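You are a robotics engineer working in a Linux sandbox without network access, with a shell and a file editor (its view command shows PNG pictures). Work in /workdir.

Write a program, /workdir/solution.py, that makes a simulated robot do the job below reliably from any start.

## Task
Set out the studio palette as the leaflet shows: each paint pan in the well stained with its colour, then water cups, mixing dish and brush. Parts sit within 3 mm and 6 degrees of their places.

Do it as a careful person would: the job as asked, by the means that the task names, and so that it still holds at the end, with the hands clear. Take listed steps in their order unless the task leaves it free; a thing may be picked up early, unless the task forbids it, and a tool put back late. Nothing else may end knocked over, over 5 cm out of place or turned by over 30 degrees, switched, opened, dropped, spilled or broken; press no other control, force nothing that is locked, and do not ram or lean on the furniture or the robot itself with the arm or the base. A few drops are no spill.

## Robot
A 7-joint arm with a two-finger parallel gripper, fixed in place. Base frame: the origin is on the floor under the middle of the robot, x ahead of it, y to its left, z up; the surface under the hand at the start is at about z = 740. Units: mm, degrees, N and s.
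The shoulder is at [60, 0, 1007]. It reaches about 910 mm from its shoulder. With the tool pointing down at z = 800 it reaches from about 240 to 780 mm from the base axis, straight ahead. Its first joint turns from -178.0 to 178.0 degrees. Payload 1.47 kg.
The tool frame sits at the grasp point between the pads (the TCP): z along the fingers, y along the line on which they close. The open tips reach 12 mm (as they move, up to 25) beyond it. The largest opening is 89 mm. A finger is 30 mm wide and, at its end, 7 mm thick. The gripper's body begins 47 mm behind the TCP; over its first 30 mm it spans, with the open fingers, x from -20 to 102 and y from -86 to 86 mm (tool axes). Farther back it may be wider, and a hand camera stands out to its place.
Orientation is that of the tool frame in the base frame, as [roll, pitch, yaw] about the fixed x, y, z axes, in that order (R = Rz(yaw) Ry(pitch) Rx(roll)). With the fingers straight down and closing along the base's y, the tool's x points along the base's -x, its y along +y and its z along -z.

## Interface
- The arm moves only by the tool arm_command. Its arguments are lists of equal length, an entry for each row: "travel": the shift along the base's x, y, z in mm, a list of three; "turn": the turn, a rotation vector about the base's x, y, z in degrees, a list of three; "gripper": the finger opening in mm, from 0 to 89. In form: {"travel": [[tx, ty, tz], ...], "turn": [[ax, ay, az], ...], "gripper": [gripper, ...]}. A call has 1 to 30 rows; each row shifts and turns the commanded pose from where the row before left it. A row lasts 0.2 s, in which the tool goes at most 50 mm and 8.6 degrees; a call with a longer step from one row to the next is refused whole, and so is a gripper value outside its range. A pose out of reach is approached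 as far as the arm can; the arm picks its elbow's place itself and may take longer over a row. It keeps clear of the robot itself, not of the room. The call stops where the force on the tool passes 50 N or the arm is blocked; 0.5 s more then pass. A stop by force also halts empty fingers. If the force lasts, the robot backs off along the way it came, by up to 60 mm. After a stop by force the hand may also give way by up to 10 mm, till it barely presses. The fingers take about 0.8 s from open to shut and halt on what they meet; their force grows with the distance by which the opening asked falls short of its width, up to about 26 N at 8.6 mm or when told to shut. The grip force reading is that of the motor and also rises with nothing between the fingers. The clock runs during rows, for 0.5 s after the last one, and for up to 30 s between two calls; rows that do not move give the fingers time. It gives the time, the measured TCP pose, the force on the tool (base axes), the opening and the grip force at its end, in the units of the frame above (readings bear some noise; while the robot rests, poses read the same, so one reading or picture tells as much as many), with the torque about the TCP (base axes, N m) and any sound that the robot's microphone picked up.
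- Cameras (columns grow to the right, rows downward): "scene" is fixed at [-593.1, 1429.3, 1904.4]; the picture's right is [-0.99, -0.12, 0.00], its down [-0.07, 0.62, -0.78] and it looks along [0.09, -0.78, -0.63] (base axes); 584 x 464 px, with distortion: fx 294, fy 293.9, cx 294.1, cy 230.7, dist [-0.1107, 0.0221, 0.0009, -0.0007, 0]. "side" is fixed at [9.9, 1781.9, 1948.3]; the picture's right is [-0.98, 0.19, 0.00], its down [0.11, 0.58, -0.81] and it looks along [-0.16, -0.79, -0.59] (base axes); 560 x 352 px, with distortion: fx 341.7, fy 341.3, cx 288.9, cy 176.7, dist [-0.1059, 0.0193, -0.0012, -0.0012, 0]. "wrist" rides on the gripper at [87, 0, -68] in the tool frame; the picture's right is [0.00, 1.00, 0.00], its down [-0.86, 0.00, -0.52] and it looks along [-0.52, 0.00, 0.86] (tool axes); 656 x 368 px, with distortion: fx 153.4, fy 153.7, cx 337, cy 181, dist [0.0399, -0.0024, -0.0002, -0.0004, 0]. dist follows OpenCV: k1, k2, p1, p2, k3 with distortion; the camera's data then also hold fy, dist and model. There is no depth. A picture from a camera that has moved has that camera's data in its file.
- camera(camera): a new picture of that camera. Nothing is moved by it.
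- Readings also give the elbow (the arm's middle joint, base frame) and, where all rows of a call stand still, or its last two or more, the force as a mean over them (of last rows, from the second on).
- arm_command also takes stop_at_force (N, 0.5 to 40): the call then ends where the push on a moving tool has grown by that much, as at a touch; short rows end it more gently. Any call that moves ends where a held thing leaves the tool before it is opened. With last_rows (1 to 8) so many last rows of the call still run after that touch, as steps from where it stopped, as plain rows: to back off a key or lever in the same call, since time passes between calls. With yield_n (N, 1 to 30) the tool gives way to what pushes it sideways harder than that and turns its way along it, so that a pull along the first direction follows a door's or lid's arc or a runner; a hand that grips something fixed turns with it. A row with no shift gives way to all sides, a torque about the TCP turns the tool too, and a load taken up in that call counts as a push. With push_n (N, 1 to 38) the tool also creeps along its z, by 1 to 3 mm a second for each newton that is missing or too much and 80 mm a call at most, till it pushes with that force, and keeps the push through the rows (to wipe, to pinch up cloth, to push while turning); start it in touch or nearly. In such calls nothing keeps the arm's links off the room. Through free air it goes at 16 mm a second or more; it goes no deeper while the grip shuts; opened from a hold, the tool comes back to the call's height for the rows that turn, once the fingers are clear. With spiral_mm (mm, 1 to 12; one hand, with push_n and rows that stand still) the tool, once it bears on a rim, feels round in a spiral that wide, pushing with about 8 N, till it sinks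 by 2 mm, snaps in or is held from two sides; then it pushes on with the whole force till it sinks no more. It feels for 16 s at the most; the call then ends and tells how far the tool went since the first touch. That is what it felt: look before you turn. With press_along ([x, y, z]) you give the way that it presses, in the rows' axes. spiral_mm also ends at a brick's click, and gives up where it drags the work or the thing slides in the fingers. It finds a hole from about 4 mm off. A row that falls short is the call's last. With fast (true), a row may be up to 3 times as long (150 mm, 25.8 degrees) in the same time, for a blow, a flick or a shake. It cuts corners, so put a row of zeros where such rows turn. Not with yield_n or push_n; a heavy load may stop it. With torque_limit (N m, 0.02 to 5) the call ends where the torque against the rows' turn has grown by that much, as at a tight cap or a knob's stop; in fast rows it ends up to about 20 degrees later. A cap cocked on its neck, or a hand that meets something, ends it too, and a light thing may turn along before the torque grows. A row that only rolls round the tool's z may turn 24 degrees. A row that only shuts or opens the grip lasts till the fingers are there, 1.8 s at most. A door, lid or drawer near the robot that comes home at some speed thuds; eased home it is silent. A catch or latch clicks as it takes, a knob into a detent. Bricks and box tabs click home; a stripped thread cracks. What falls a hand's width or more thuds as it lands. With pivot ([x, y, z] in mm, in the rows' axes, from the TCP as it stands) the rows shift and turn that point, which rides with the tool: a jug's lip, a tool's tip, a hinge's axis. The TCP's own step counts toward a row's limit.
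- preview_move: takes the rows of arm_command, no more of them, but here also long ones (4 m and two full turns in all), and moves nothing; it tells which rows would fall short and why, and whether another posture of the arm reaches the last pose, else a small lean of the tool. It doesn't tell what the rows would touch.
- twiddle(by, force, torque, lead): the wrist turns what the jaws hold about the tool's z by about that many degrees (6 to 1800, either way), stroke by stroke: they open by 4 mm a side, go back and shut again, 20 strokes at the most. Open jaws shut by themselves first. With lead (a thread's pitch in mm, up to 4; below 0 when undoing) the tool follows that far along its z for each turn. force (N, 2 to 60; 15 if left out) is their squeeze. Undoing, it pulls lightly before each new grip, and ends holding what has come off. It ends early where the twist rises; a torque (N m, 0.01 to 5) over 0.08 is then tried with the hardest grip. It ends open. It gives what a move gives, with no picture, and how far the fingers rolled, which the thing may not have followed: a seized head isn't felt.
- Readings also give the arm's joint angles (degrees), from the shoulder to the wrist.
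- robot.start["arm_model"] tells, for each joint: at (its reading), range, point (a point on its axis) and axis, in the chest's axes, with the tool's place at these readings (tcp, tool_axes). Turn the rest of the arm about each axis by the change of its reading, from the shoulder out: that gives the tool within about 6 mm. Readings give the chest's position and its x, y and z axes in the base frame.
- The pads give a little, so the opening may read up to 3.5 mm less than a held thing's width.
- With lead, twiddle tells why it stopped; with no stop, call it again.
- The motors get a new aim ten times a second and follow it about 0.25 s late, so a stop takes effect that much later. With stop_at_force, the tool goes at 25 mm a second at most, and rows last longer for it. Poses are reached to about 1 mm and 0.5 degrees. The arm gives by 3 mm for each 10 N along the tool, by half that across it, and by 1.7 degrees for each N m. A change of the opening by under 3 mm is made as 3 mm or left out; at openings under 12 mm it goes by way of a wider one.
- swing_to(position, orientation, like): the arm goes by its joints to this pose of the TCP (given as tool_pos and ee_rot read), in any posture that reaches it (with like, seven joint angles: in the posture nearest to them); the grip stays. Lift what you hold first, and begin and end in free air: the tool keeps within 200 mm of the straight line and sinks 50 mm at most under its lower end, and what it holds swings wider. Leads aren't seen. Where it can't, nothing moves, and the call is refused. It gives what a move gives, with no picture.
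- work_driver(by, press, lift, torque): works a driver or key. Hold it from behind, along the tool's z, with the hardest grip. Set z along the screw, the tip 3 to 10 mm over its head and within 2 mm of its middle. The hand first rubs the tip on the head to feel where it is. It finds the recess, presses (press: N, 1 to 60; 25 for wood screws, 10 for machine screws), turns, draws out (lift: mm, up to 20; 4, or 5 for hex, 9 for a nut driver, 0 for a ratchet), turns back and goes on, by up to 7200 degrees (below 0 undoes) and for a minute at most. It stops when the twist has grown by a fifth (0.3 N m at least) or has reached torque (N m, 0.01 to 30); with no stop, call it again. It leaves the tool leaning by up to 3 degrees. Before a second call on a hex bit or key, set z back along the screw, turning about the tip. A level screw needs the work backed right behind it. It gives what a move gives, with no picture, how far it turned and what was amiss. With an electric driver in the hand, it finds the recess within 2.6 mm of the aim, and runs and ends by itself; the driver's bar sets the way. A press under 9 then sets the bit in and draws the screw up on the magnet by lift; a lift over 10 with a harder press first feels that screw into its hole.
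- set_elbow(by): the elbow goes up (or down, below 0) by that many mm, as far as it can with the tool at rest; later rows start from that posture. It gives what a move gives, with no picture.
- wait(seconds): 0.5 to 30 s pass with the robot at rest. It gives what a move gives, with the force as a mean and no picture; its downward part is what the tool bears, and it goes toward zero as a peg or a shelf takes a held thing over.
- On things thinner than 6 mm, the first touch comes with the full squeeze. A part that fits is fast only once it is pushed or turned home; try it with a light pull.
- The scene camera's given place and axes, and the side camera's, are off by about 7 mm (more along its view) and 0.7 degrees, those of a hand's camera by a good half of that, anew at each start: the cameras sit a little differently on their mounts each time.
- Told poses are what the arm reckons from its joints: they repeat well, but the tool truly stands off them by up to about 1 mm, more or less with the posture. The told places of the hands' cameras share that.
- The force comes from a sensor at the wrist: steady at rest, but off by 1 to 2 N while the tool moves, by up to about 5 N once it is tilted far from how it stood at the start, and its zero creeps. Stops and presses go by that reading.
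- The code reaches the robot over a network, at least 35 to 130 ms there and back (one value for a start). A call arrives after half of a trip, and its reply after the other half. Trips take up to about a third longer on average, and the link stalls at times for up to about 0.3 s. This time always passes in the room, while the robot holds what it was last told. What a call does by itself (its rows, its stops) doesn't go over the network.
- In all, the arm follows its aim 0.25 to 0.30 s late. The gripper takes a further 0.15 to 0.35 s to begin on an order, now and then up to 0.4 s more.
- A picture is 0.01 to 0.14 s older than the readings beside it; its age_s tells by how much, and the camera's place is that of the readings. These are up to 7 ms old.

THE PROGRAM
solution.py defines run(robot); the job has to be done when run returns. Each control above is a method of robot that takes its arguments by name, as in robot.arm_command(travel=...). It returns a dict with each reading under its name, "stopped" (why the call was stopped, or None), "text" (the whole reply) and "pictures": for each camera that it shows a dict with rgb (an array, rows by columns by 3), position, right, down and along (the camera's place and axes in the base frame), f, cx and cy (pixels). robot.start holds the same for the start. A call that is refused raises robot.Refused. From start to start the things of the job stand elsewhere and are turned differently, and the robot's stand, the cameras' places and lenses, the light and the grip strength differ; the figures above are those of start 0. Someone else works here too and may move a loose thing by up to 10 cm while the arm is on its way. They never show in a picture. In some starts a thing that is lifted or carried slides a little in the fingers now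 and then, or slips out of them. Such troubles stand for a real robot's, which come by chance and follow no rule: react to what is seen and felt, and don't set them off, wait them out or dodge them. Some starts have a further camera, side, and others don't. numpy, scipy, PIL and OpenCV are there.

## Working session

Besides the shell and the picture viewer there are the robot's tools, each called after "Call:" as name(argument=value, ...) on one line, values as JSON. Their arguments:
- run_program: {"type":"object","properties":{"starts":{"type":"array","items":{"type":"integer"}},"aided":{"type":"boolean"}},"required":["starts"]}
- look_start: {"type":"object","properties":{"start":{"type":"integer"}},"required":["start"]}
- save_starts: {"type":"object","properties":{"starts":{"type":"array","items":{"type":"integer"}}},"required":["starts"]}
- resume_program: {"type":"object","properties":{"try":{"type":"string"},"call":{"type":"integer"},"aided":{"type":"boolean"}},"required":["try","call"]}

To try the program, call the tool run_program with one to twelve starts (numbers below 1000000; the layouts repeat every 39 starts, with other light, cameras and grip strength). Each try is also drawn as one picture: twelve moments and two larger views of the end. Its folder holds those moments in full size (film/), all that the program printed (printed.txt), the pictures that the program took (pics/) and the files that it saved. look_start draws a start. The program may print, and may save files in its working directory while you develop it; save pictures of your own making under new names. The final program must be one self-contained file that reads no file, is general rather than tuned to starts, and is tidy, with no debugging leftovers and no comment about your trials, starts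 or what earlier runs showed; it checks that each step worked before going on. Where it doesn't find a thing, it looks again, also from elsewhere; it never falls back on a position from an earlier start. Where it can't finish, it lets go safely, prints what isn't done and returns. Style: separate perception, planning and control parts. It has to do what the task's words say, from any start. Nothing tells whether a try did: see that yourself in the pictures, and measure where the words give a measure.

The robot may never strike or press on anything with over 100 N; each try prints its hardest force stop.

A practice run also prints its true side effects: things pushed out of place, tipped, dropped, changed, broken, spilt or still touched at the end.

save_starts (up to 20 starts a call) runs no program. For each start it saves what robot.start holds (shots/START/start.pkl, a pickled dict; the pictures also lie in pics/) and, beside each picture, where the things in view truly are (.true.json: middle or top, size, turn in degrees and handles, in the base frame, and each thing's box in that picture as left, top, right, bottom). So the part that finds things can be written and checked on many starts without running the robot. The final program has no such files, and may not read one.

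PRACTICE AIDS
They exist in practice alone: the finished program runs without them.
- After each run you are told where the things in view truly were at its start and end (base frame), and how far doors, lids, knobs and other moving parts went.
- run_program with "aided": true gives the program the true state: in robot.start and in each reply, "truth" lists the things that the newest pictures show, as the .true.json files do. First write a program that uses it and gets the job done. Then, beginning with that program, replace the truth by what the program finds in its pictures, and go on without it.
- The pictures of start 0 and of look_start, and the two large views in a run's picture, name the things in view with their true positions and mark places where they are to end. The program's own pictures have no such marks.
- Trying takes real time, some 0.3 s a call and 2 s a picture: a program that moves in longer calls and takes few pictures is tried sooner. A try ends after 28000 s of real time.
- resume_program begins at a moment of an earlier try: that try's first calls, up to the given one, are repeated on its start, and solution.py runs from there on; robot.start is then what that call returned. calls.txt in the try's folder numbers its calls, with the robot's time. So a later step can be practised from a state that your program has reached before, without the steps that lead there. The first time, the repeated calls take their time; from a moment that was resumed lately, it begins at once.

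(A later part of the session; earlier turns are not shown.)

View /workdir/view/a.png

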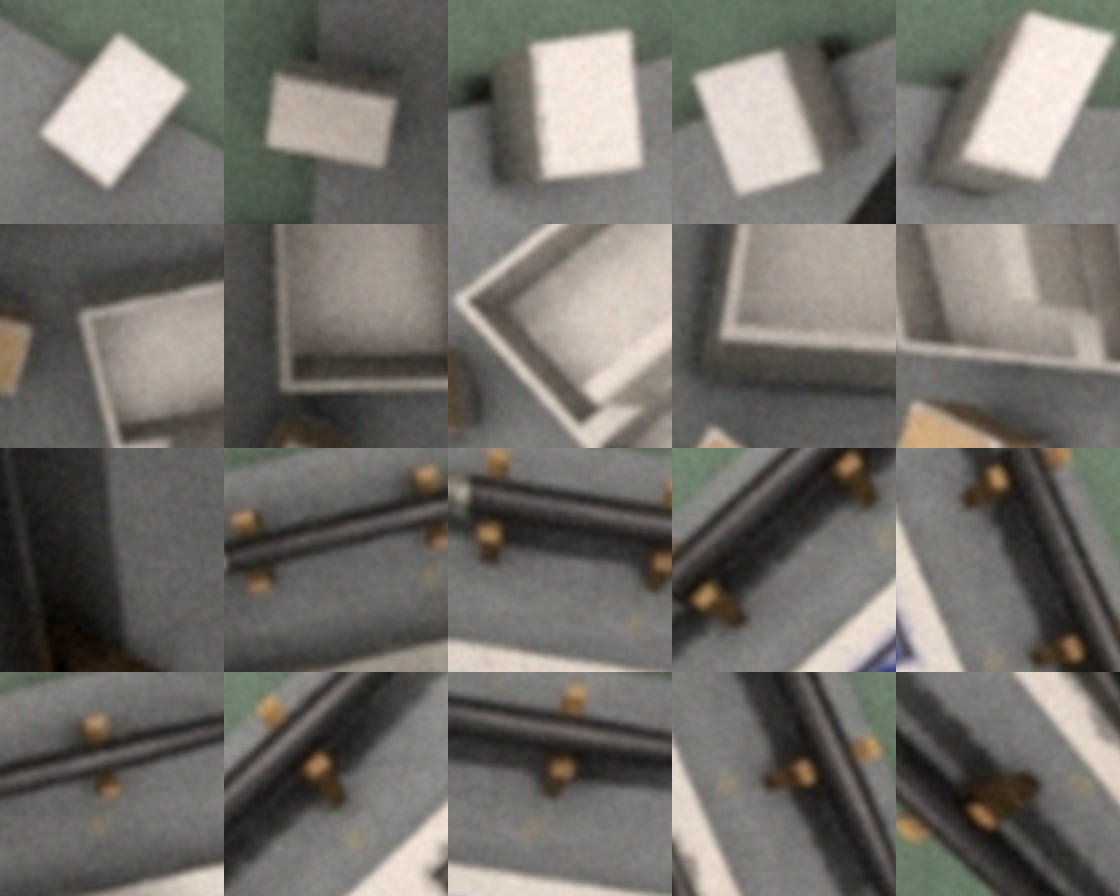

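```bash
cd /workdir; ls; ls runs | tail -30; wc -l src/*.py; cat dev/build.sh
```

```text
dev
pics
runs
shots
solution.py
src
start0
view
015_start10
015_start11
015_start12
015_start13
015_start14
015_start16
015_start5
015_start7
016_start17
016_start18
016_start20
016_start21
016_start23
016_start24
016_start25
016_start26
017_start27
017_start28
017_start29
017_start30
017_start31
017_start33
017_start34
017_start35
018_start24
018_start25
018_start26
018_start30
018_start31
018_start33
    91 src/00_head.py
    87 src/10_shapes.py
   199 src/15_solids.py
   294 src/20_view.py
   144 src/25_ground.py
   457 src/30_parts.py
   138 src/40_kinematics.py
   206 src/50_grips.py
   144 src/60_arm.py
    80 src/65_hand.py
   437 src/70_job.py
  2277 total
#!/bin/bash
# build.sh [tail]: concatenates the parts
cd /workdir; cat src/[0-9]*.py > dev/sol.py
cp dev/sol.py solution.py
for t in "$@"; do cat dev/$t >> solution.py; done
```

```bash
cd /workdir; cat src/00_head.py src/10_shapes.py src/15_solids.py src/20_view.py
```

```text
"""Sets out the studio palette: paint pans, water cups, mixing dish and brush.

The file has five parts: geometry and the shapes of things, perception (the
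wrist camera), planning (postures, grips, places), control (the arm) and the
job itself.  Lengths are in mm and angles in degrees; a pose is a 4 x 4 matrix.
"""
import collections
import contextlib
import copy
import functools
import itertools

import cv2
import numpy as np
from scipy.optimize import linear_sum_assignment
from scipy.spatial.transform import Rotation

# =============================================================================
# Geometry
# =============================================================================

X, Y, Z = np.eye(3)


def unit(v):
    v = np.asarray(v, float)
    return v / (np.linalg.norm(v, axis=-1, keepdims=True) + 1e-12)


def turn(vector):
    """Rotation matrix of a rotation vector in degrees."""
    return cv2.Rodrigues(np.radians(np.asarray(vector, float)))[0]


def turn_vector(matrix):
    return Rotation.from_matrix(matrix).as_rotvec(degrees=True)


def angle_between(a, b):
    return float(np.degrees(np.arccos(np.clip(unit(a) @ unit(b), -1, 1))))


def bearing(v):
    return float(np.degrees(np.arctan2(v[1], v[0])))


def wrap(angle, period=360.0):
    return (angle + period / 2) % period - period / 2


def pose(position=(0, 0, 0), rotation=None):
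    t = np.eye(4)
    t[:3, 3] = position
    if rotation is not None:
        t[:3, :3] = rotation
    return t


def inverse(t):
    return pose(-t[:3, 3] @ t[:3, :3], t[:3, :3].T)


def carry(t, points):
    """Points of a pose's own frame, given in the frame that the pose is told in."""
    return np.asarray(points, float) @ t[:3, :3].T + t[:3, 3]


def shifted(t, by):
    return pose(t[:3, 3] + by, t[:3, :3])


def nudged(t, step):
    """A pose shifted by step[:3] and turned by step[3:], in its own axes."""
    return t @ pose(step[:3], turn(step[3:6]))


def difference(a, b):
    """The step that nudges pose a to pose b."""
    d = inverse(a) @ b
    return np.r_[d[:3, 3], turn_vector(d[:3, :3])]


def hand_axes(heading, lean=0.0):
    """Tool axes pointing down, camera toward the heading, fingers leaning that way."""
    return turn(Z * heading) @ turn(-Y * lean) @ np.diag([1.0, -1.0, -1.0])


def corners(low, high):
    return np.array(list(itertools.product(*zip(low, high))), float)


# =============================================================================
# The things, as the leaflet shows them
# =============================================================================

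# The palette's frame lies in its top face: x to the right, y toward the back row.
TABLE_GUESS = 740.0
PALETTE_LOW, PALETTE_HIGH = np.array([-153.0, -132.0]), np.array([153.0, 103.0])
MAT_LEVEL, TABLE_LEVEL, WELL_DEPTH = -13.0, -24.0, 7.0
PLAY = 0.7
TALLEST = 300.0
MAT_GREY = 130.0

PAN_SIZE = np.array([26.0, 38.0, 16.0])
CUP_RADIUS, CUP_HEIGHT = 19.0, 34.0
DISH_SIZE = np.array([116.0, 80.0, 30.0])
TAB_SIZE = np.array([7.0, 42.0, 14.0])

# The pan wells in the leaflet's order: x, y, turn and the colour of each.
PAN_WELLS = {
    "grey": (92, 72, 0, (111, 116, 126)),
    "black": (46, 72, 0, (45, 46, 48)),
    "blue": (0, 72, 0, (41, 57, 158)),
    "teal": (-46, 72, 0, (34, 132, 137)),
    "green": (-92, 72, 0, (50, 108, 45)),
    "white": (-122, 23, 90, (199, 201, 202)),
    "beige": (-122, -23, 90, (177, 156, 125)),
    "purple": (122, -23, 90, (79, 42, 115)),
    "brown": (122, 23, 90, (80, 54, 42)),
    "yellow": (-92, -72, 0, (197, 185, 32)),
    "gold": (-46, -72, 0, (155, 113, 36)),
    "orange": (0, -72, 0, (187, 94, 27)),
    "red": (46, -72, 0, (161, 32, 31)),
    "pink": (92, -72, 0, (181, 86, 128)),
}
CUP_WELLS = {"first cup": (64.0, 24.0), "second cup": (64.0, -24.0)}
DISH_WELL = (-30.0, 0.0)
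BRUSH_RADIUS, CRADLE_HEIGHT = 5.4, 9.6
FORK_X, FORK_Y, FORK_SADDLE, FORK_TOP = 28.0, -114.7, 5.5, 15.0


def ring(radius, z, count):
    """Points of a level circle and their outward directions."""
    a = np.linspace(0, 2 * np.pi, count, endpoint=False)
    out = np.c_[np.cos(a), np.sin(a), np.zeros(count)]
    return out * radius + Z * z, out


def frame_line(width, length, z, spacing, share=0.8):
    """Points on the sides of a level rectangle and their outward directions."""
    points, out = [], []
    for across, along, half, run in ((X, Y, width / 2, length), (Y, X, length / 2, width)):
        steps = np.linspace(-0.5, 0.5, max(2, round(run * share / spacing) + 1)) * run * share
        for side in (-1, 1):
            points += [across * side * half + along * s + Z * z for s in steps]
            out += [across * side] * len(steps)
    return np.array(points), np.array(out)


def palette_edges():
    """The edges of the palette's top face: points, the way to their bright side and whose well they bound."""
    edges = {}
    for name, (x, y, angle, _) in PAN_WELLS.items():
        width, length = (PAN_SIZE[1::-1] if angle else PAN_SIZE[:2]) + 2 * PLAY
        points, out = frame_line(width, length, 0, 6, 0.7)
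        edges[name] = (points + (x, y, 0), out)
    for name, (x, y) in CUP_WELLS.items():
        points, out = ring(CUP_RADIUS + PLAY, 0, 20)
        edges[name] = (points + (x, y, 0), out)
    points, out = frame_line(*(DISH_SIZE[:2] + 2 * PLAY), 0, 6, 0.9)
    edges["mixing dish"] = (points + (*DISH_WELL, 0), out)
    points, out = frame_line(*(PALETTE_HIGH - PALETTE_LOW), 0, 7, 0.85)
    edges["palette"] = (points + (*(PALETTE_HIGH + PALETTE_LOW) / 2, 0), -out)
    points, bright = (np.vstack(column) for column in zip(*edges.values()))
    return points, bright, np.repeat(list(edges), [len(out) for _, out in edges.values()])


# The hand, in the tool's frame.
CAMERA_PLACE = np.array([87.0, 0.0, -68.0])
CAMERA_AXIS = unit([-0.52, 0.0, 0.86])
OPEN = 89.0


def tip_reach(opening):
    """How far the fingertips stand beyond the TCP; they swing on an arc."""
    return float(np.sqrt(52.0 ** 2 - (opening / 2 - 10.0) ** 2) - 26.6)


RIDGE, STEP, EDGE = range(3)
ANY_WAY = (0.0, 0.0, 0.0, -1.0)


def box_ring(width, length, z):
    return np.array([(x * width / 2, y * length / 2, z)
                     for x, y in ((1, -1), (1, 1), (-1, 1), (-1, -1))])


def round_rings(profile, count):
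    return [ring(radius, z, count)[0] for radius, z in profile]


class Shape:
    """A kind of part: a solid of level rings (top first) and the lines that pictures show of it.

    A line is a bright RIDGE, a STEP toward a paler side, or just an EDGE.  It
    shows when the camera is on the side of both its gates and when the first
    three numbers of "lit", a direction, point upward by more than the fourth.
    The rests are the ways in which the part may lie, each with its period of turn.
    """

    def __init__(self, kind, rings, rests, grain):
        self.kind, self.rests, self.grain = kind, rests, grain
        self.rings = np.array(rings, float)
        self.is_round = self.rings.shape[1] > 4
        self.radius = float(np.linalg.norm(self.rings, axis=2).max())
        self.ahead = np.roll(self.rings, -1, 1)
        walls = unit(np.cross(self.rings[1:] - self.rings[:-1], (self.ahead - self.rings)[:-1]))
        cap = np.broadcast_to(Z, walls[:1].shape)
        self.faces = np.concatenate([cap, walls, -cap])
        self.skin = self._skin()
        self.pieces = [self.skin]
        self.half = np.abs(self.skin).max(0)
        self._lines = []

    def _skin(self):
        """Points all over the solid's wall."""
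        points = []
        for upper, lower in zip(self.rings, self.rings[1:]):
            for share in np.linspace(0, 1, int(abs(upper[0, 2] - lower[0, 2]) / 7) + 2):
                level = upper + (lower - upper) * share
                for a, b in zip(level, np.roll(level, -1, 0)):
                    points += list(np.linspace(a, b, int(np.linalg.norm(b - a) / 7) + 1, endpoint=False))
        return np.unique(np.round(points, 2), axis=0)

    def ring_edges(self, level):
        """The edges of a ring: both ends, the face above and the face below."""
        return zip(self.rings[level], self.ahead[level], self.faces[level], self.faces[level + 1])

    def wall_edges(self, level):
        """The edges that run down from a ring: both ends and both faces."""
        faces = self.faces[level + 1]
        return zip(self.rings[level], self.rings[level + 1], np.roll(faces, 1, 0), faces)

    def line(self, a, b, look, toward, gates, weight, lit=ANY_WAY):
        length = np.linalg.norm(b - a)
        count = max(1, round(length / (4 * self.grain)))
        for share in (np.arange(count) + 0.5) / count:
            self._lines.append((a + (b - a) * share, unit(b - a), toward, gates, look,
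                                weight * length / count, lit))

    def outline(self, edges, look, weight, inward=False, lit=None):
        """Lines where edges bound the part's picture; lit is the least rise of the face seen."""
        for a, b, one, other in edges:
            for seen, unseen in ((one, other), (other, one)):
                self.line(a, b, look, (one + other) * (-1 if inward else 1), (seen, -unseen), weight,
                          ANY_WAY if lit is None else (*seen, lit))

    def creases(self, edges, weight):
        """Lines between two faces in sight, of which the upper one is paler."""
        for a, b, one, other in edges:
            for upper, lower in ((one, other), (other, one)):
                self.line(a, b, STEP, upper - lower, (upper, lower), weight, (*unit(upper - lower), 0.2))

    def rim(self, inward, downward, weight, lit=ANY_WAY):
        """A bright line round the top, which reaches so far onto the top and down the wall."""
        for a, b, _, out in self.ring_edges(0):
            for top, wall in ((1, 1), (1, -1), (-1, 1))[:3 if downward else 2]:
                middle = -(out * inward * (top > 0) + Z * downward * (wall > 0)) / 2
                self.line(a + middle, b + middle, RIDGE, out + Z, (top * Z, wall * out), weight, lit)

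    def band(self, level, z, paler, weight, lit=None):
        """A step round the wall below a ring, paler upward (1) or downward (-1)."""
        upper, lower = self.rings[level], self.rings[level + 1]
        points = upper + (lower - upper) * (z - upper[0, 2]) / (lower[0, 2] - upper[0, 2])
        for a, b, out in zip(points, np.roll(points, -1, 0), self.faces[level + 1]):
            self.line(a, b, STEP, paler * Z, (out, out), weight, ANY_WAY if lit is None else (*out, lit))

    def finished(self):
        (self.points, self.along, self.toward, self.gates, self.looks, self.weights,
         self.lit) = (np.array(column) for column in zip(*self._lines))
        return self

    def weights_from(self, eyes, ups):
        """How much each line counts from eyes, with ups pointing up; both in the shape's frame."""
        shown = ups @ self.lit[:, :3].T > self.lit[:, 3]
        for gate in (self.gates[:, 0], self.gates[:, 1]):
            shown &= eyes @ gate.T > (gate * self.points).sum(1)
        return self.weights * shown * np.sqrt(np.abs(1 - (unit(eyes) @ self.along.T) ** 2))


def pan_solid():
    width, length, height = PAN_SIZE
    rings = [box_ring(width, length, height / 2), box_ring(width, length, 3 - height / 2),
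             box_ring(width - 3.6, length - 3.6, -height / 2)]
    rests = [(np.eye(3), 180), (turn(Y * 90), 360), (turn(Y * 59), 360),
             (turn(X * 90), 360), (turn(Y * 180), 180)]
    return Shape("pan", rings, rests, 1.25)


def pan_shape(paint):
    """Deep paint sets off a pan's white rim; any paint but white shows as a band on its walls."""
    shape = pan_solid()
    upper = [*shape.ring_edges(0), *shape.wall_edges(0)]
    lower = [*shape.wall_edges(1), *shape.ring_edges(1), *shape.ring_edges(2)]
    if paint == "white":
        shape.outline(upper, STEP, 1.0, True, 0.35)
        shape.outline(upper, EDGE, 0.15)
    else:
        shape.band(0, -1.5, -1, 0.8)
        shape.outline(shape.wall_edges(0), EDGE, 0.5)
        for a, b, _, out in shape.ring_edges(0):
            shape.line(a - Z, b - Z, STEP, Z, (out, out), 0.8, (*-Z, 0.7))
    if paint == "deep":
        shape.rim(1.5, 1.2, 1.0, (*Z, -0.7))
    else:
        shape.creases(upper, 1.0)
    if paint == "pale":
        shape.outline(shape.ring_edges(0), EDGE, 1.0)
    shape.outline(lower, STEP, 0.8, True, 0.35)
    shape.creases([*shape.wall_edges(1), *shape.ring_edges(2)], 0.6)
    shape.outline(lower, EDGE, 0.15)
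    return shape.finished()


def pan_rim():
    shape = pan_solid()
    shape.rim(1.5, 1.2, 1.0)
    return shape.finished()


def cup_shape():
    """Polished steel: a standing cup shows only its rim, a lying one its ends and dark mouth."""
    top = CUP_HEIGHT / 2
    rings = round_rings([(CUP_RADIUS, top), (CUP_RADIUS, 3 - top), (CUP_RADIUS - 1.8, -top)], 24)
    shape = Shape("cup", rings, [(np.eye(3), 0), (turn(Y * 90), 360)], 1.25)
    shape.rim(1.2, 0.0, 1.0, (*Z, 0.5))
    for a, b, _, out in shape.ring_edges(0):
        shape.line(a, b, STEP, -Z, (-Z, out), 1.0, (*unit(out - Z * 0.5), 0.5))
        shape.line(a - 1.2 * out, b - 1.2 * out, STEP, out, (Z, Z), 0.8)
    for a, b, bevel, _ in shape.ring_edges(2):
        out = unit(bevel * (1, 1, 0))
        shape.line(a, b, STEP, Z, (bevel, bevel), 1.0, (*unit(out - Z * 0.3), 0.5))
    for a, b, one, other in shape.wall_edges(0):
        for gates in ((one, -other), (-one, other)):
            shape.line(a, b, EDGE, one, gates, 0.25, (*-Z, -0.5))
    return shape.finished()


def dish_shape():
    length, width, height = DISH_SIZE
    rings = [box_ring(length, width, height / 2 - TAB_SIZE[2]), box_ring(length, width, -height / 2)]
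    shape = Shape("dish", rings, [(np.eye(3), 180)], 2.2)
    shape.rim(2.5, 0.0, 1.0)
    tab = box_ring(*TAB_SIZE[:2], height / 2)
    for a, b in zip(tab, np.roll(tab, -1, 0)):
        shape.line(a, b, EDGE, np.cross(b - a, Z), (Z, Z), 0.6)
    shape.pieces.append(np.vstack([tab, tab - Z * TAB_SIZE[2]]))
    return shape.finished()


def brush_shape():
    """The brush lies along its z, the bristles at the lower end."""
    profile = [(2.8, 85), (BRUSH_RADIUS, 35), (BRUSH_RADIUS, -36), (4.8, -61.5), (4.8, -72), (1.0, -85)]
    shape = Shape("brush", round_rings(profile, 12), [(turn(Y * 90), 360)], 1.7)
    shape.outline([*shape.wall_edges(0), *shape.wall_edges(1)], STEP, 1.0)
    shape.outline([*shape.wall_edges(3), *shape.wall_edges(4)], STEP, 1.5)
    shape.outline(shape.ring_edges(0), STEP, 4.0)
    shape.band(1, -36, -1, 4.0, 0.3)
    shape.band(2, -61.5, 1, 4.0, 0.3)
    return shape.finished()


PAINTED_PAN, PALE_PAN, WHITE_PAN = pan_shape("deep"), pan_shape("pale"), pan_shape("white")
PAN_RIM, CUP, DISH, BRUSH = pan_rim(), cup_shape(), dish_shape(), brush_shape()
CUPS = tuple(CUP_WELLS)
SHAPES = {name: {"white": WHITE_PAN, "beige": PALE_PAN}.get(name, PAINTED_PAN) for name in PAN_WELLS}
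SHAPES.update({CUPS[0]: CUP, CUPS[1]: CUP, "mixing dish": DISH, "brush": BRUSH})

# Where each part belongs, in the palette's frame and in the order of the work.
HOMES = {name: pose((x, y, PAN_SIZE[2] / 2 - WELL_DEPTH), turn(Z * angle))
         for name, (x, y, angle, _) in PAN_WELLS.items()}
HOMES.update({name: pose((*well, CUP_HEIGHT / 2 - WELL_DEPTH)) for name, well in CUP_WELLS.items()})
HOMES["mixing dish"] = pose((*DISH_WELL, DISH_SIZE[2] / 2 - WELL_DEPTH))
HOMES["brush"] = pose((0, FORK_Y, FORK_SADDLE + BRUSH_RADIUS), turn(Y * 90))
STAGES = (tuple(PAN_WELLS), CUPS, ("mixing dish",), ("brush",))


# =============================================================================
# Perception: pictures
# =============================================================================


class Mount:
    """The wrist camera's told place on the hand, and how far it truly sits off it (in its own axes)."""

    def __init__(self, picture, tool):
        self.place = carry(inverse(tool), picture["position"])
        self.error = np.zeros(6)


class View:
    """A picture of the wrist camera with the state of the hand that took it."""

    def __init__(self, picture, tool, opening, mount):
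        self.rgb = np.ascontiguousarray(picture["rgb"], np.uint8)
        axes = np.array([picture["right"], picture["down"], picture["along"]], float).T
        self.told = pose(carry(tool, mount.place), Rotation.from_matrix(axes).as_matrix())
        self.focal = np.array([picture["f"], picture.get("fy", picture["f"])])
        self.middle = np.array([picture["cx"], picture["cy"]])
        self.distortion = picture.get("dist", [0.0] * 5)
        self.tool, self.opening, self.mount = tool, opening, mount
        smooth = cv2.GaussianBlur(self.rgb.astype(np.float32), (0, 0), 0.6)
        self.grey, tone = smooth.mean(2), np.log(smooth + 30)
        self.tone = np.dstack([tone, tone.min(2)])
        self.busy = cv2.dilate(np.sqrt(np.abs(cv2.cornerMinEigenVal(tone.min(2), 21))), np.ones((15, 15)))
        self.refresh()

    def refresh(self):
        """Takes over the newest knowledge of the camera's mount."""
        self.camera = nudged(self.told, self.mount.error)
        self.eye = self.camera[:3, 3]
        self.clear = self._unhidden()

    def project(self, points, camera=None):
        camera = self.camera if camera is None else camera
        local = (points - camera[:3, 3]) @ camera[:3, :3]
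        depth = np.maximum(local[..., 2], 1e-3)
        x, y = local[..., 0] / depth, local[..., 1] / depth
        k1, k2, p1, p2, k3 = self.distortion
        r = np.minimum(x * x + y * y, 9.0)
        u = x * k + 2 * p1 * x * y + p2 * (r + 2 * x * x)
        v = y * k + 2 * p2 * x * y + p1 * (r + 2 * y * y)
        return np.stack([u, v], -1) * self.focal + self.middle

    def _unhidden(self):
        """The pixels that the hand does not cover."""
        mask = np.ones(self.rgb.shape[:2], np.uint8)
        half, tip = self.opening / 2, tip_reach(self.opening)
        pieces = [corners((-20, -60, -70), (30, 60, -43))]
        for side in (-1, 1):
            knuckle = corners((-17, side * (half - 1), tip - 62), (17, side * (half + 19), tip - 38))
            pieces.append(np.vstack([corners((-12, side * (half - 1), tip - 1),
                                             (12, side * (half + 8), tip + 1)),
                                     corners((-16, side * (half - 1), tip - 40),
                                             (16, side * (half + 11), tip - 16))]))
            pieces.append(np.vstack([knuckle, corners((-20, side * 10, -70), (22, side * 60, -60))]))
        for piece in pieces:
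            outline = np.clip(self.project(carry(self.tool, piece)), -2000, 2000)
            cv2.fillConvexPoly(mask, cv2.convexHull(np.round(outline).astype(np.int32)), 0)
        mask[:2], mask[-2:], mask[:, :2], mask[:, -2:] = 0, 0, 0, 0
        return mask

    def without(self, parts):
        """The same picture with what these parts cover left out."""
        view = copy.copy(self)
        view.clear = self.clear.copy()
        for piece in (piece for part in parts for piece in part.pieces()):
            if carry(inverse(self.camera), piece)[:, 2].min() > 15:
                outline = cv2.convexHull(np.round(self.project(piece)).astype(np.int32))
                cv2.fillConvexPoly(view.clear, outline, 0)
        return view

    def above(self, point):
        """The same picture down to a little below a point."""
        view = copy.copy(self)
        view.clear = self.clear * (np.arange(len(self.clear)) < self.project(point)[1] + 5)[:, None]
        return view

    def aligned(self, seen, known):
        """The same picture, its camera moved so that a thing seen at one pose lies at the known one."""
        view = copy.copy(self)
        view.told, view.camera, view.tool = (known @ inverse(seen) @ t for t in (self.told, self.camera, self.tool))
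        view.eye = view.camera[:3, 3]
        return view

    def shows(self, pixels):
        return pick(self.clear, pixels) > 0

    def flattened(self, points):
        """The colours at a grid of points, and where they are in sight."""
        pixels = self.project(points)
        return sample(self.rgb, pixels).astype(np.float32), self.shows(pixels)


def sample(image, pixels, mode=cv2.INTER_LINEAR):
    """An image's values at pixels of shape (rows, columns, 2)."""
    pixels = np.clip(pixels, -50, 5000).astype(np.float32)
    return cv2.remap(image, pixels, None, mode, borderMode=cv2.BORDER_REPLICATE)


def pick(image, pixels):
    """An image's values at the nearest pixels."""
    column = np.clip(pixels[..., 0] + 0.5, 0, image.shape[1] - 1).astype(np.intp)
    row = np.clip(pixels[..., 1] + 0.5, 0, image.shape[0] - 1).astype(np.intp)
    return image[row, column]


def level_grid(frame, low, high, z, step):
    """Points of a level patch of a frame: rows run along its y, columns along its x."""
    x, y = np.meshgrid(np.arange(low[0], high[0], step), np.arange(low[1], high[1], step))
    return carry(frame, np.stack([x, y, np.full_like(x, z, dtype=float)], -1))


def crossings(view, points, along, toward):
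    """Pixels of edge points and the picture's directions across the edges."""
    pixels = view.project(points)
    run = unit(view.project(points + 0.1 * along) - pixels)
    across = np.stack([-run[..., 1], run[..., 0]], -1)
    side = ((view.project(points + 0.1 * toward) - pixels) * across).sum(-1)
    return pixels, across * np.where(side < 0, -1.0, 1.0)[..., None]


def best_peaks(response, offsets):
    """Place and height of the highest inner peak of each row of responses."""
    inner = response[:, 1:-1]
    peak = (inner >= response[:, :-2]) & (inner > response[:, 2:])
    index = np.where(peak, inner, -1e9).argmax(1) + 1
    rows = np.arange(len(response))
    a, b, c = (response[rows, index + k] for k in (-1, 0, 1))
    part = np.clip(0.5 * (a - c) / np.minimum(a - 2 * b + c, -1e-6), -1, 1)
    return offsets[index] + part * (offsets[1] - offsets[0]), np.where(peak.any(1), b, 0.0)


def solve(residuals, start, spread, softness, trust=1.0, rounds=4):
    """Robust least squares about a prior of zero; gives the values and the residuals."""
    values = np.array(start, float)
    free = np.nonzero(spread)[0]
    prior = np.diag(1.0 / np.asarray(spread, float)[free] ** 2)
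    misfit = residuals(values)
    steps = np.eye(len(values))[free] * 0.01
    slope = np.stack([(residuals(values + step) - misfit) / 0.01 for step in steps], 1)
    for _ in range(rounds):
        weight = trust / (1 + (misfit / softness) ** 2) ** 2 / softness ** 2
        change = np.linalg.solve((slope.T * weight) @ slope + prior,
                                 -(slope.T * weight) @ misfit - prior @ values[free])
        values[free] += change
        misfit = misfit + slope @ change
    return values, misfit


# =============================================================================
# Perception: the palette, and the camera's mount
# =============================================================================

EDGE_POINTS, EDGE_BRIGHT, EDGE_OWNERS = palette_edges()


def opponent(rgb):
    """Lightness and two colour contrasts."""
    r, g, b = np.moveaxis(np.asarray(rgb, np.float32), -1, 0)
    return np.stack([(r + g + b) / 3, r - g, (r + g) / 2 - b], -1)


def palette_pattern(step, radius):
    """The palette on its mat from above, with the palette's origin in the middle."""
    size = 2 * radius + 1
    fine = 4
    image = np.full((size * fine, size * fine, 3), (110, 120, 130), np.float32)

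    def paint(low, high, colour):
        a, b = (tuple(int(v) for v in np.round((np.array(c) / step + radius + 0.5) * fine))
                for c in (low, high))
        cv2.rectangle(image, a, b, colour, -1)

    paint(PALETTE_LOW, PALETTE_HIGH, (205, 205, 205))
    for x, y, angle, colour in PAN_WELLS.values():
        half = (PAN_SIZE[1::-1] if angle else PAN_SIZE[:2]) / 2
        paint((x, y) - half, (x, y) + half, colour)
    return cv2.resize(image, (size, size), interpolation=cv2.INTER_AREA)


def spot_palette(view, z=TABLE_GUESS - TABLE_LEVEL):
    """Rough pose of the palette in a picture and how well it matches (0 to 1)."""
    step, radius = 6.0, 30
    low = np.array([-500.0, -1000.0])
    fine, seen = view.flattened(level_grid(np.eye(4), low - step / 3, (1102, 1002), z, step / 3))

    def detail(rgb, valid):
        flat = opponent(rgb) * valid[..., None]
        around = cv2.GaussianBlur(flat, (0, 0), 5) / (cv2.GaussianBlur(valid, (0, 0), 5)[..., None] + 1e-3)
        return ((flat - around) * valid[..., None]).astype(np.float32)

    valid = (cv2.blur(seen.astype(np.float32), (3, 3))[1::3, 1::3] > 0.99).astype(np.float32)
    image = detail(cv2.blur(fine, (3, 3))[1::3, 1::3], valid)
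    pattern = palette_pattern(step, radius)
    pattern = detail(pattern, np.ones(pattern.shape[:2], np.float32))
    best = (0.0, np.eye(4))
    for angle in range(0, 360, 5):
        spin = cv2.getRotationMatrix2D((radius, radius), -angle, 1)
        turned = cv2.warpAffine(pattern, spin, pattern.shape[:2])
        match = cv2.matchTemplate(image, turned, cv2.TM_CCORR)
        row, column = np.unravel_index(match.argmax(), match.shape)
        window = image[row:row + len(turned), column:column + len(turned)]
        score = match[row, column] / (np.linalg.norm(window) * np.linalg.norm(turned) + 1e-6)
        if score > best[0]:
            x, y = low + step * (np.array([column, row]) + radius)
            best = (float(score), pose((x, y, z), turn(Z * angle)))
    return best[1], best[0]


def edge_marks(view, palette, placed, reach, slide):
    """Where a picture shows the palette's outline and empty wells: points, pixels, directions, number in sight.

    With slide, all the edges are first shifted together by up to so many pixels.
    """
    view = view.without(at_home(name, palette) for name in placed)
    bright = EDGE_BRIGHT @ palette[:3, :3].T
    pixels, across = crossings(view, carry(palette, EDGE_POINTS), np.cross(bright, palette[:3, 2]), bright)
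    good = view.shows(pixels - 2 * across) & view.shows(pixels + 2 * across) & ~np.isin(EDGE_OWNERS, list(placed))
    points, pixels, across = EDGE_POINTS[good], pixels[good], across[good]
    if len(points) < 10:
        return points[:0], pixels[:0], across[:0], 10
    if slide:
        shifts = np.array(list(itertools.product(range(-slide, slide + 1), repeat=2)))
        trial = pixels + shifts[:, None]
        gain = sample(view.grey, trial + 2 * across) - sample(view.grey, trial - 2 * across)
        pixels = pixels + shifts[np.clip(gain, -30, 30).sum(1).argmax()]
    offsets = np.arange(-reach, reach + 0.01, 0.25)
    line = pixels[:, None] + across[:, None] * offsets[:, None]
    rise = (sample(view.grey, line + across[:, None] / 2, cv2.INTER_CUBIC)
            - sample(view.grey, line - across[:, None] / 2, cv2.INTER_CUBIC))
    offset, height = best_peaks(rise, offsets)
    found = height > 5
    return points[found], (pixels + across * offset[:, None])[found], across[found], len(points)


def rim_marks(view, palette, placed, reach):
    """The same for the rim of each pan in its well; these count less, as the pans have play."""
    view = view.without(at_home(name, palette) for name in placed if name not in PAN_WELLS)
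    for name in placed:
        marks = SHAPES[name] is PAINTED_PAN and part_marks(view, PAN_RIM, palette @ HOMES[name], reach)
        if marks:
            points, pixels, across, _, strengths = marks
            found = strengths > 0.3
            yield carry(HOMES[name], points[found]), pixels[found], 0.5 * across[found], len(points)


def fit_palette(views, palette, mount, spread, stages, placed=()):
    """Fits the camera's mount and the palette's pose, which may be off by spread, to pictures.

    Gives the pose and the share of the marks in sight that were met.
    """
    base = palette
    values = np.r_[mount.error, np.zeros(6)]
    for reach, slide in stages:
        marks = []
        for view in views:
            pieces = [edge_marks(view, palette, placed, reach, slide * (view is views[-1])),
                      *(() if slide else rim_marks(view, palette, placed, reach))]
            marks.append([view, *(np.vstack(column) for column in zip(*pieces))])

        def residuals(trial):
            moved = nudged(base, trial[6:])
            return np.concatenate([
                ((v.project(carry(moved, points), nudged(v.told, trial[:6])) - seen) * across).sum(1)
                for v, points, seen, across, _ in marks])

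        for softness in (8, 3, 1.5) if slide else (reach / 3,):
            values, misfit = solve(residuals, values, spread, softness)
        palette = nudged(base, values[6:])
        if spread[0]:
            mount.error = values[:6].copy()
            for view in views:
                view.refresh()
    return palette, float((np.abs(misfit) < 1).sum() / sum(mark[-1].sum() for mark in marks))


def calibrate(views, palette, mount, height_known=False):
    """The palette's pose from several pictures (the newest last), along with the camera's mount."""
    spread = [4, 4, 6, 0.4, 0.4, 0.4, 30, 30, 0 if height_known else 10, 0, 0, 10]
    return fit_palette(views, palette, mount, spread, ((4, 12), (4, 0), (3, 0), (2, 0), (2, 0)))


def palette_nearby(view, palette, placed, far=False):
    """The palette's pose as one picture shows it, which also takes out the arm's small errors."""
    spread = [0] * 6 + ([20, 20, 0, 0, 0, 8] if far else [2, 2, 0, 0, 0, 0.5])
    stages = ((4, 12), (5, 0), (2.5, 0), (2, 0)) if far else ((4, 0), (2.5, 0), (2, 0))
    return fit_palette([view], palette, view.mount, spread, stages, placed)
```

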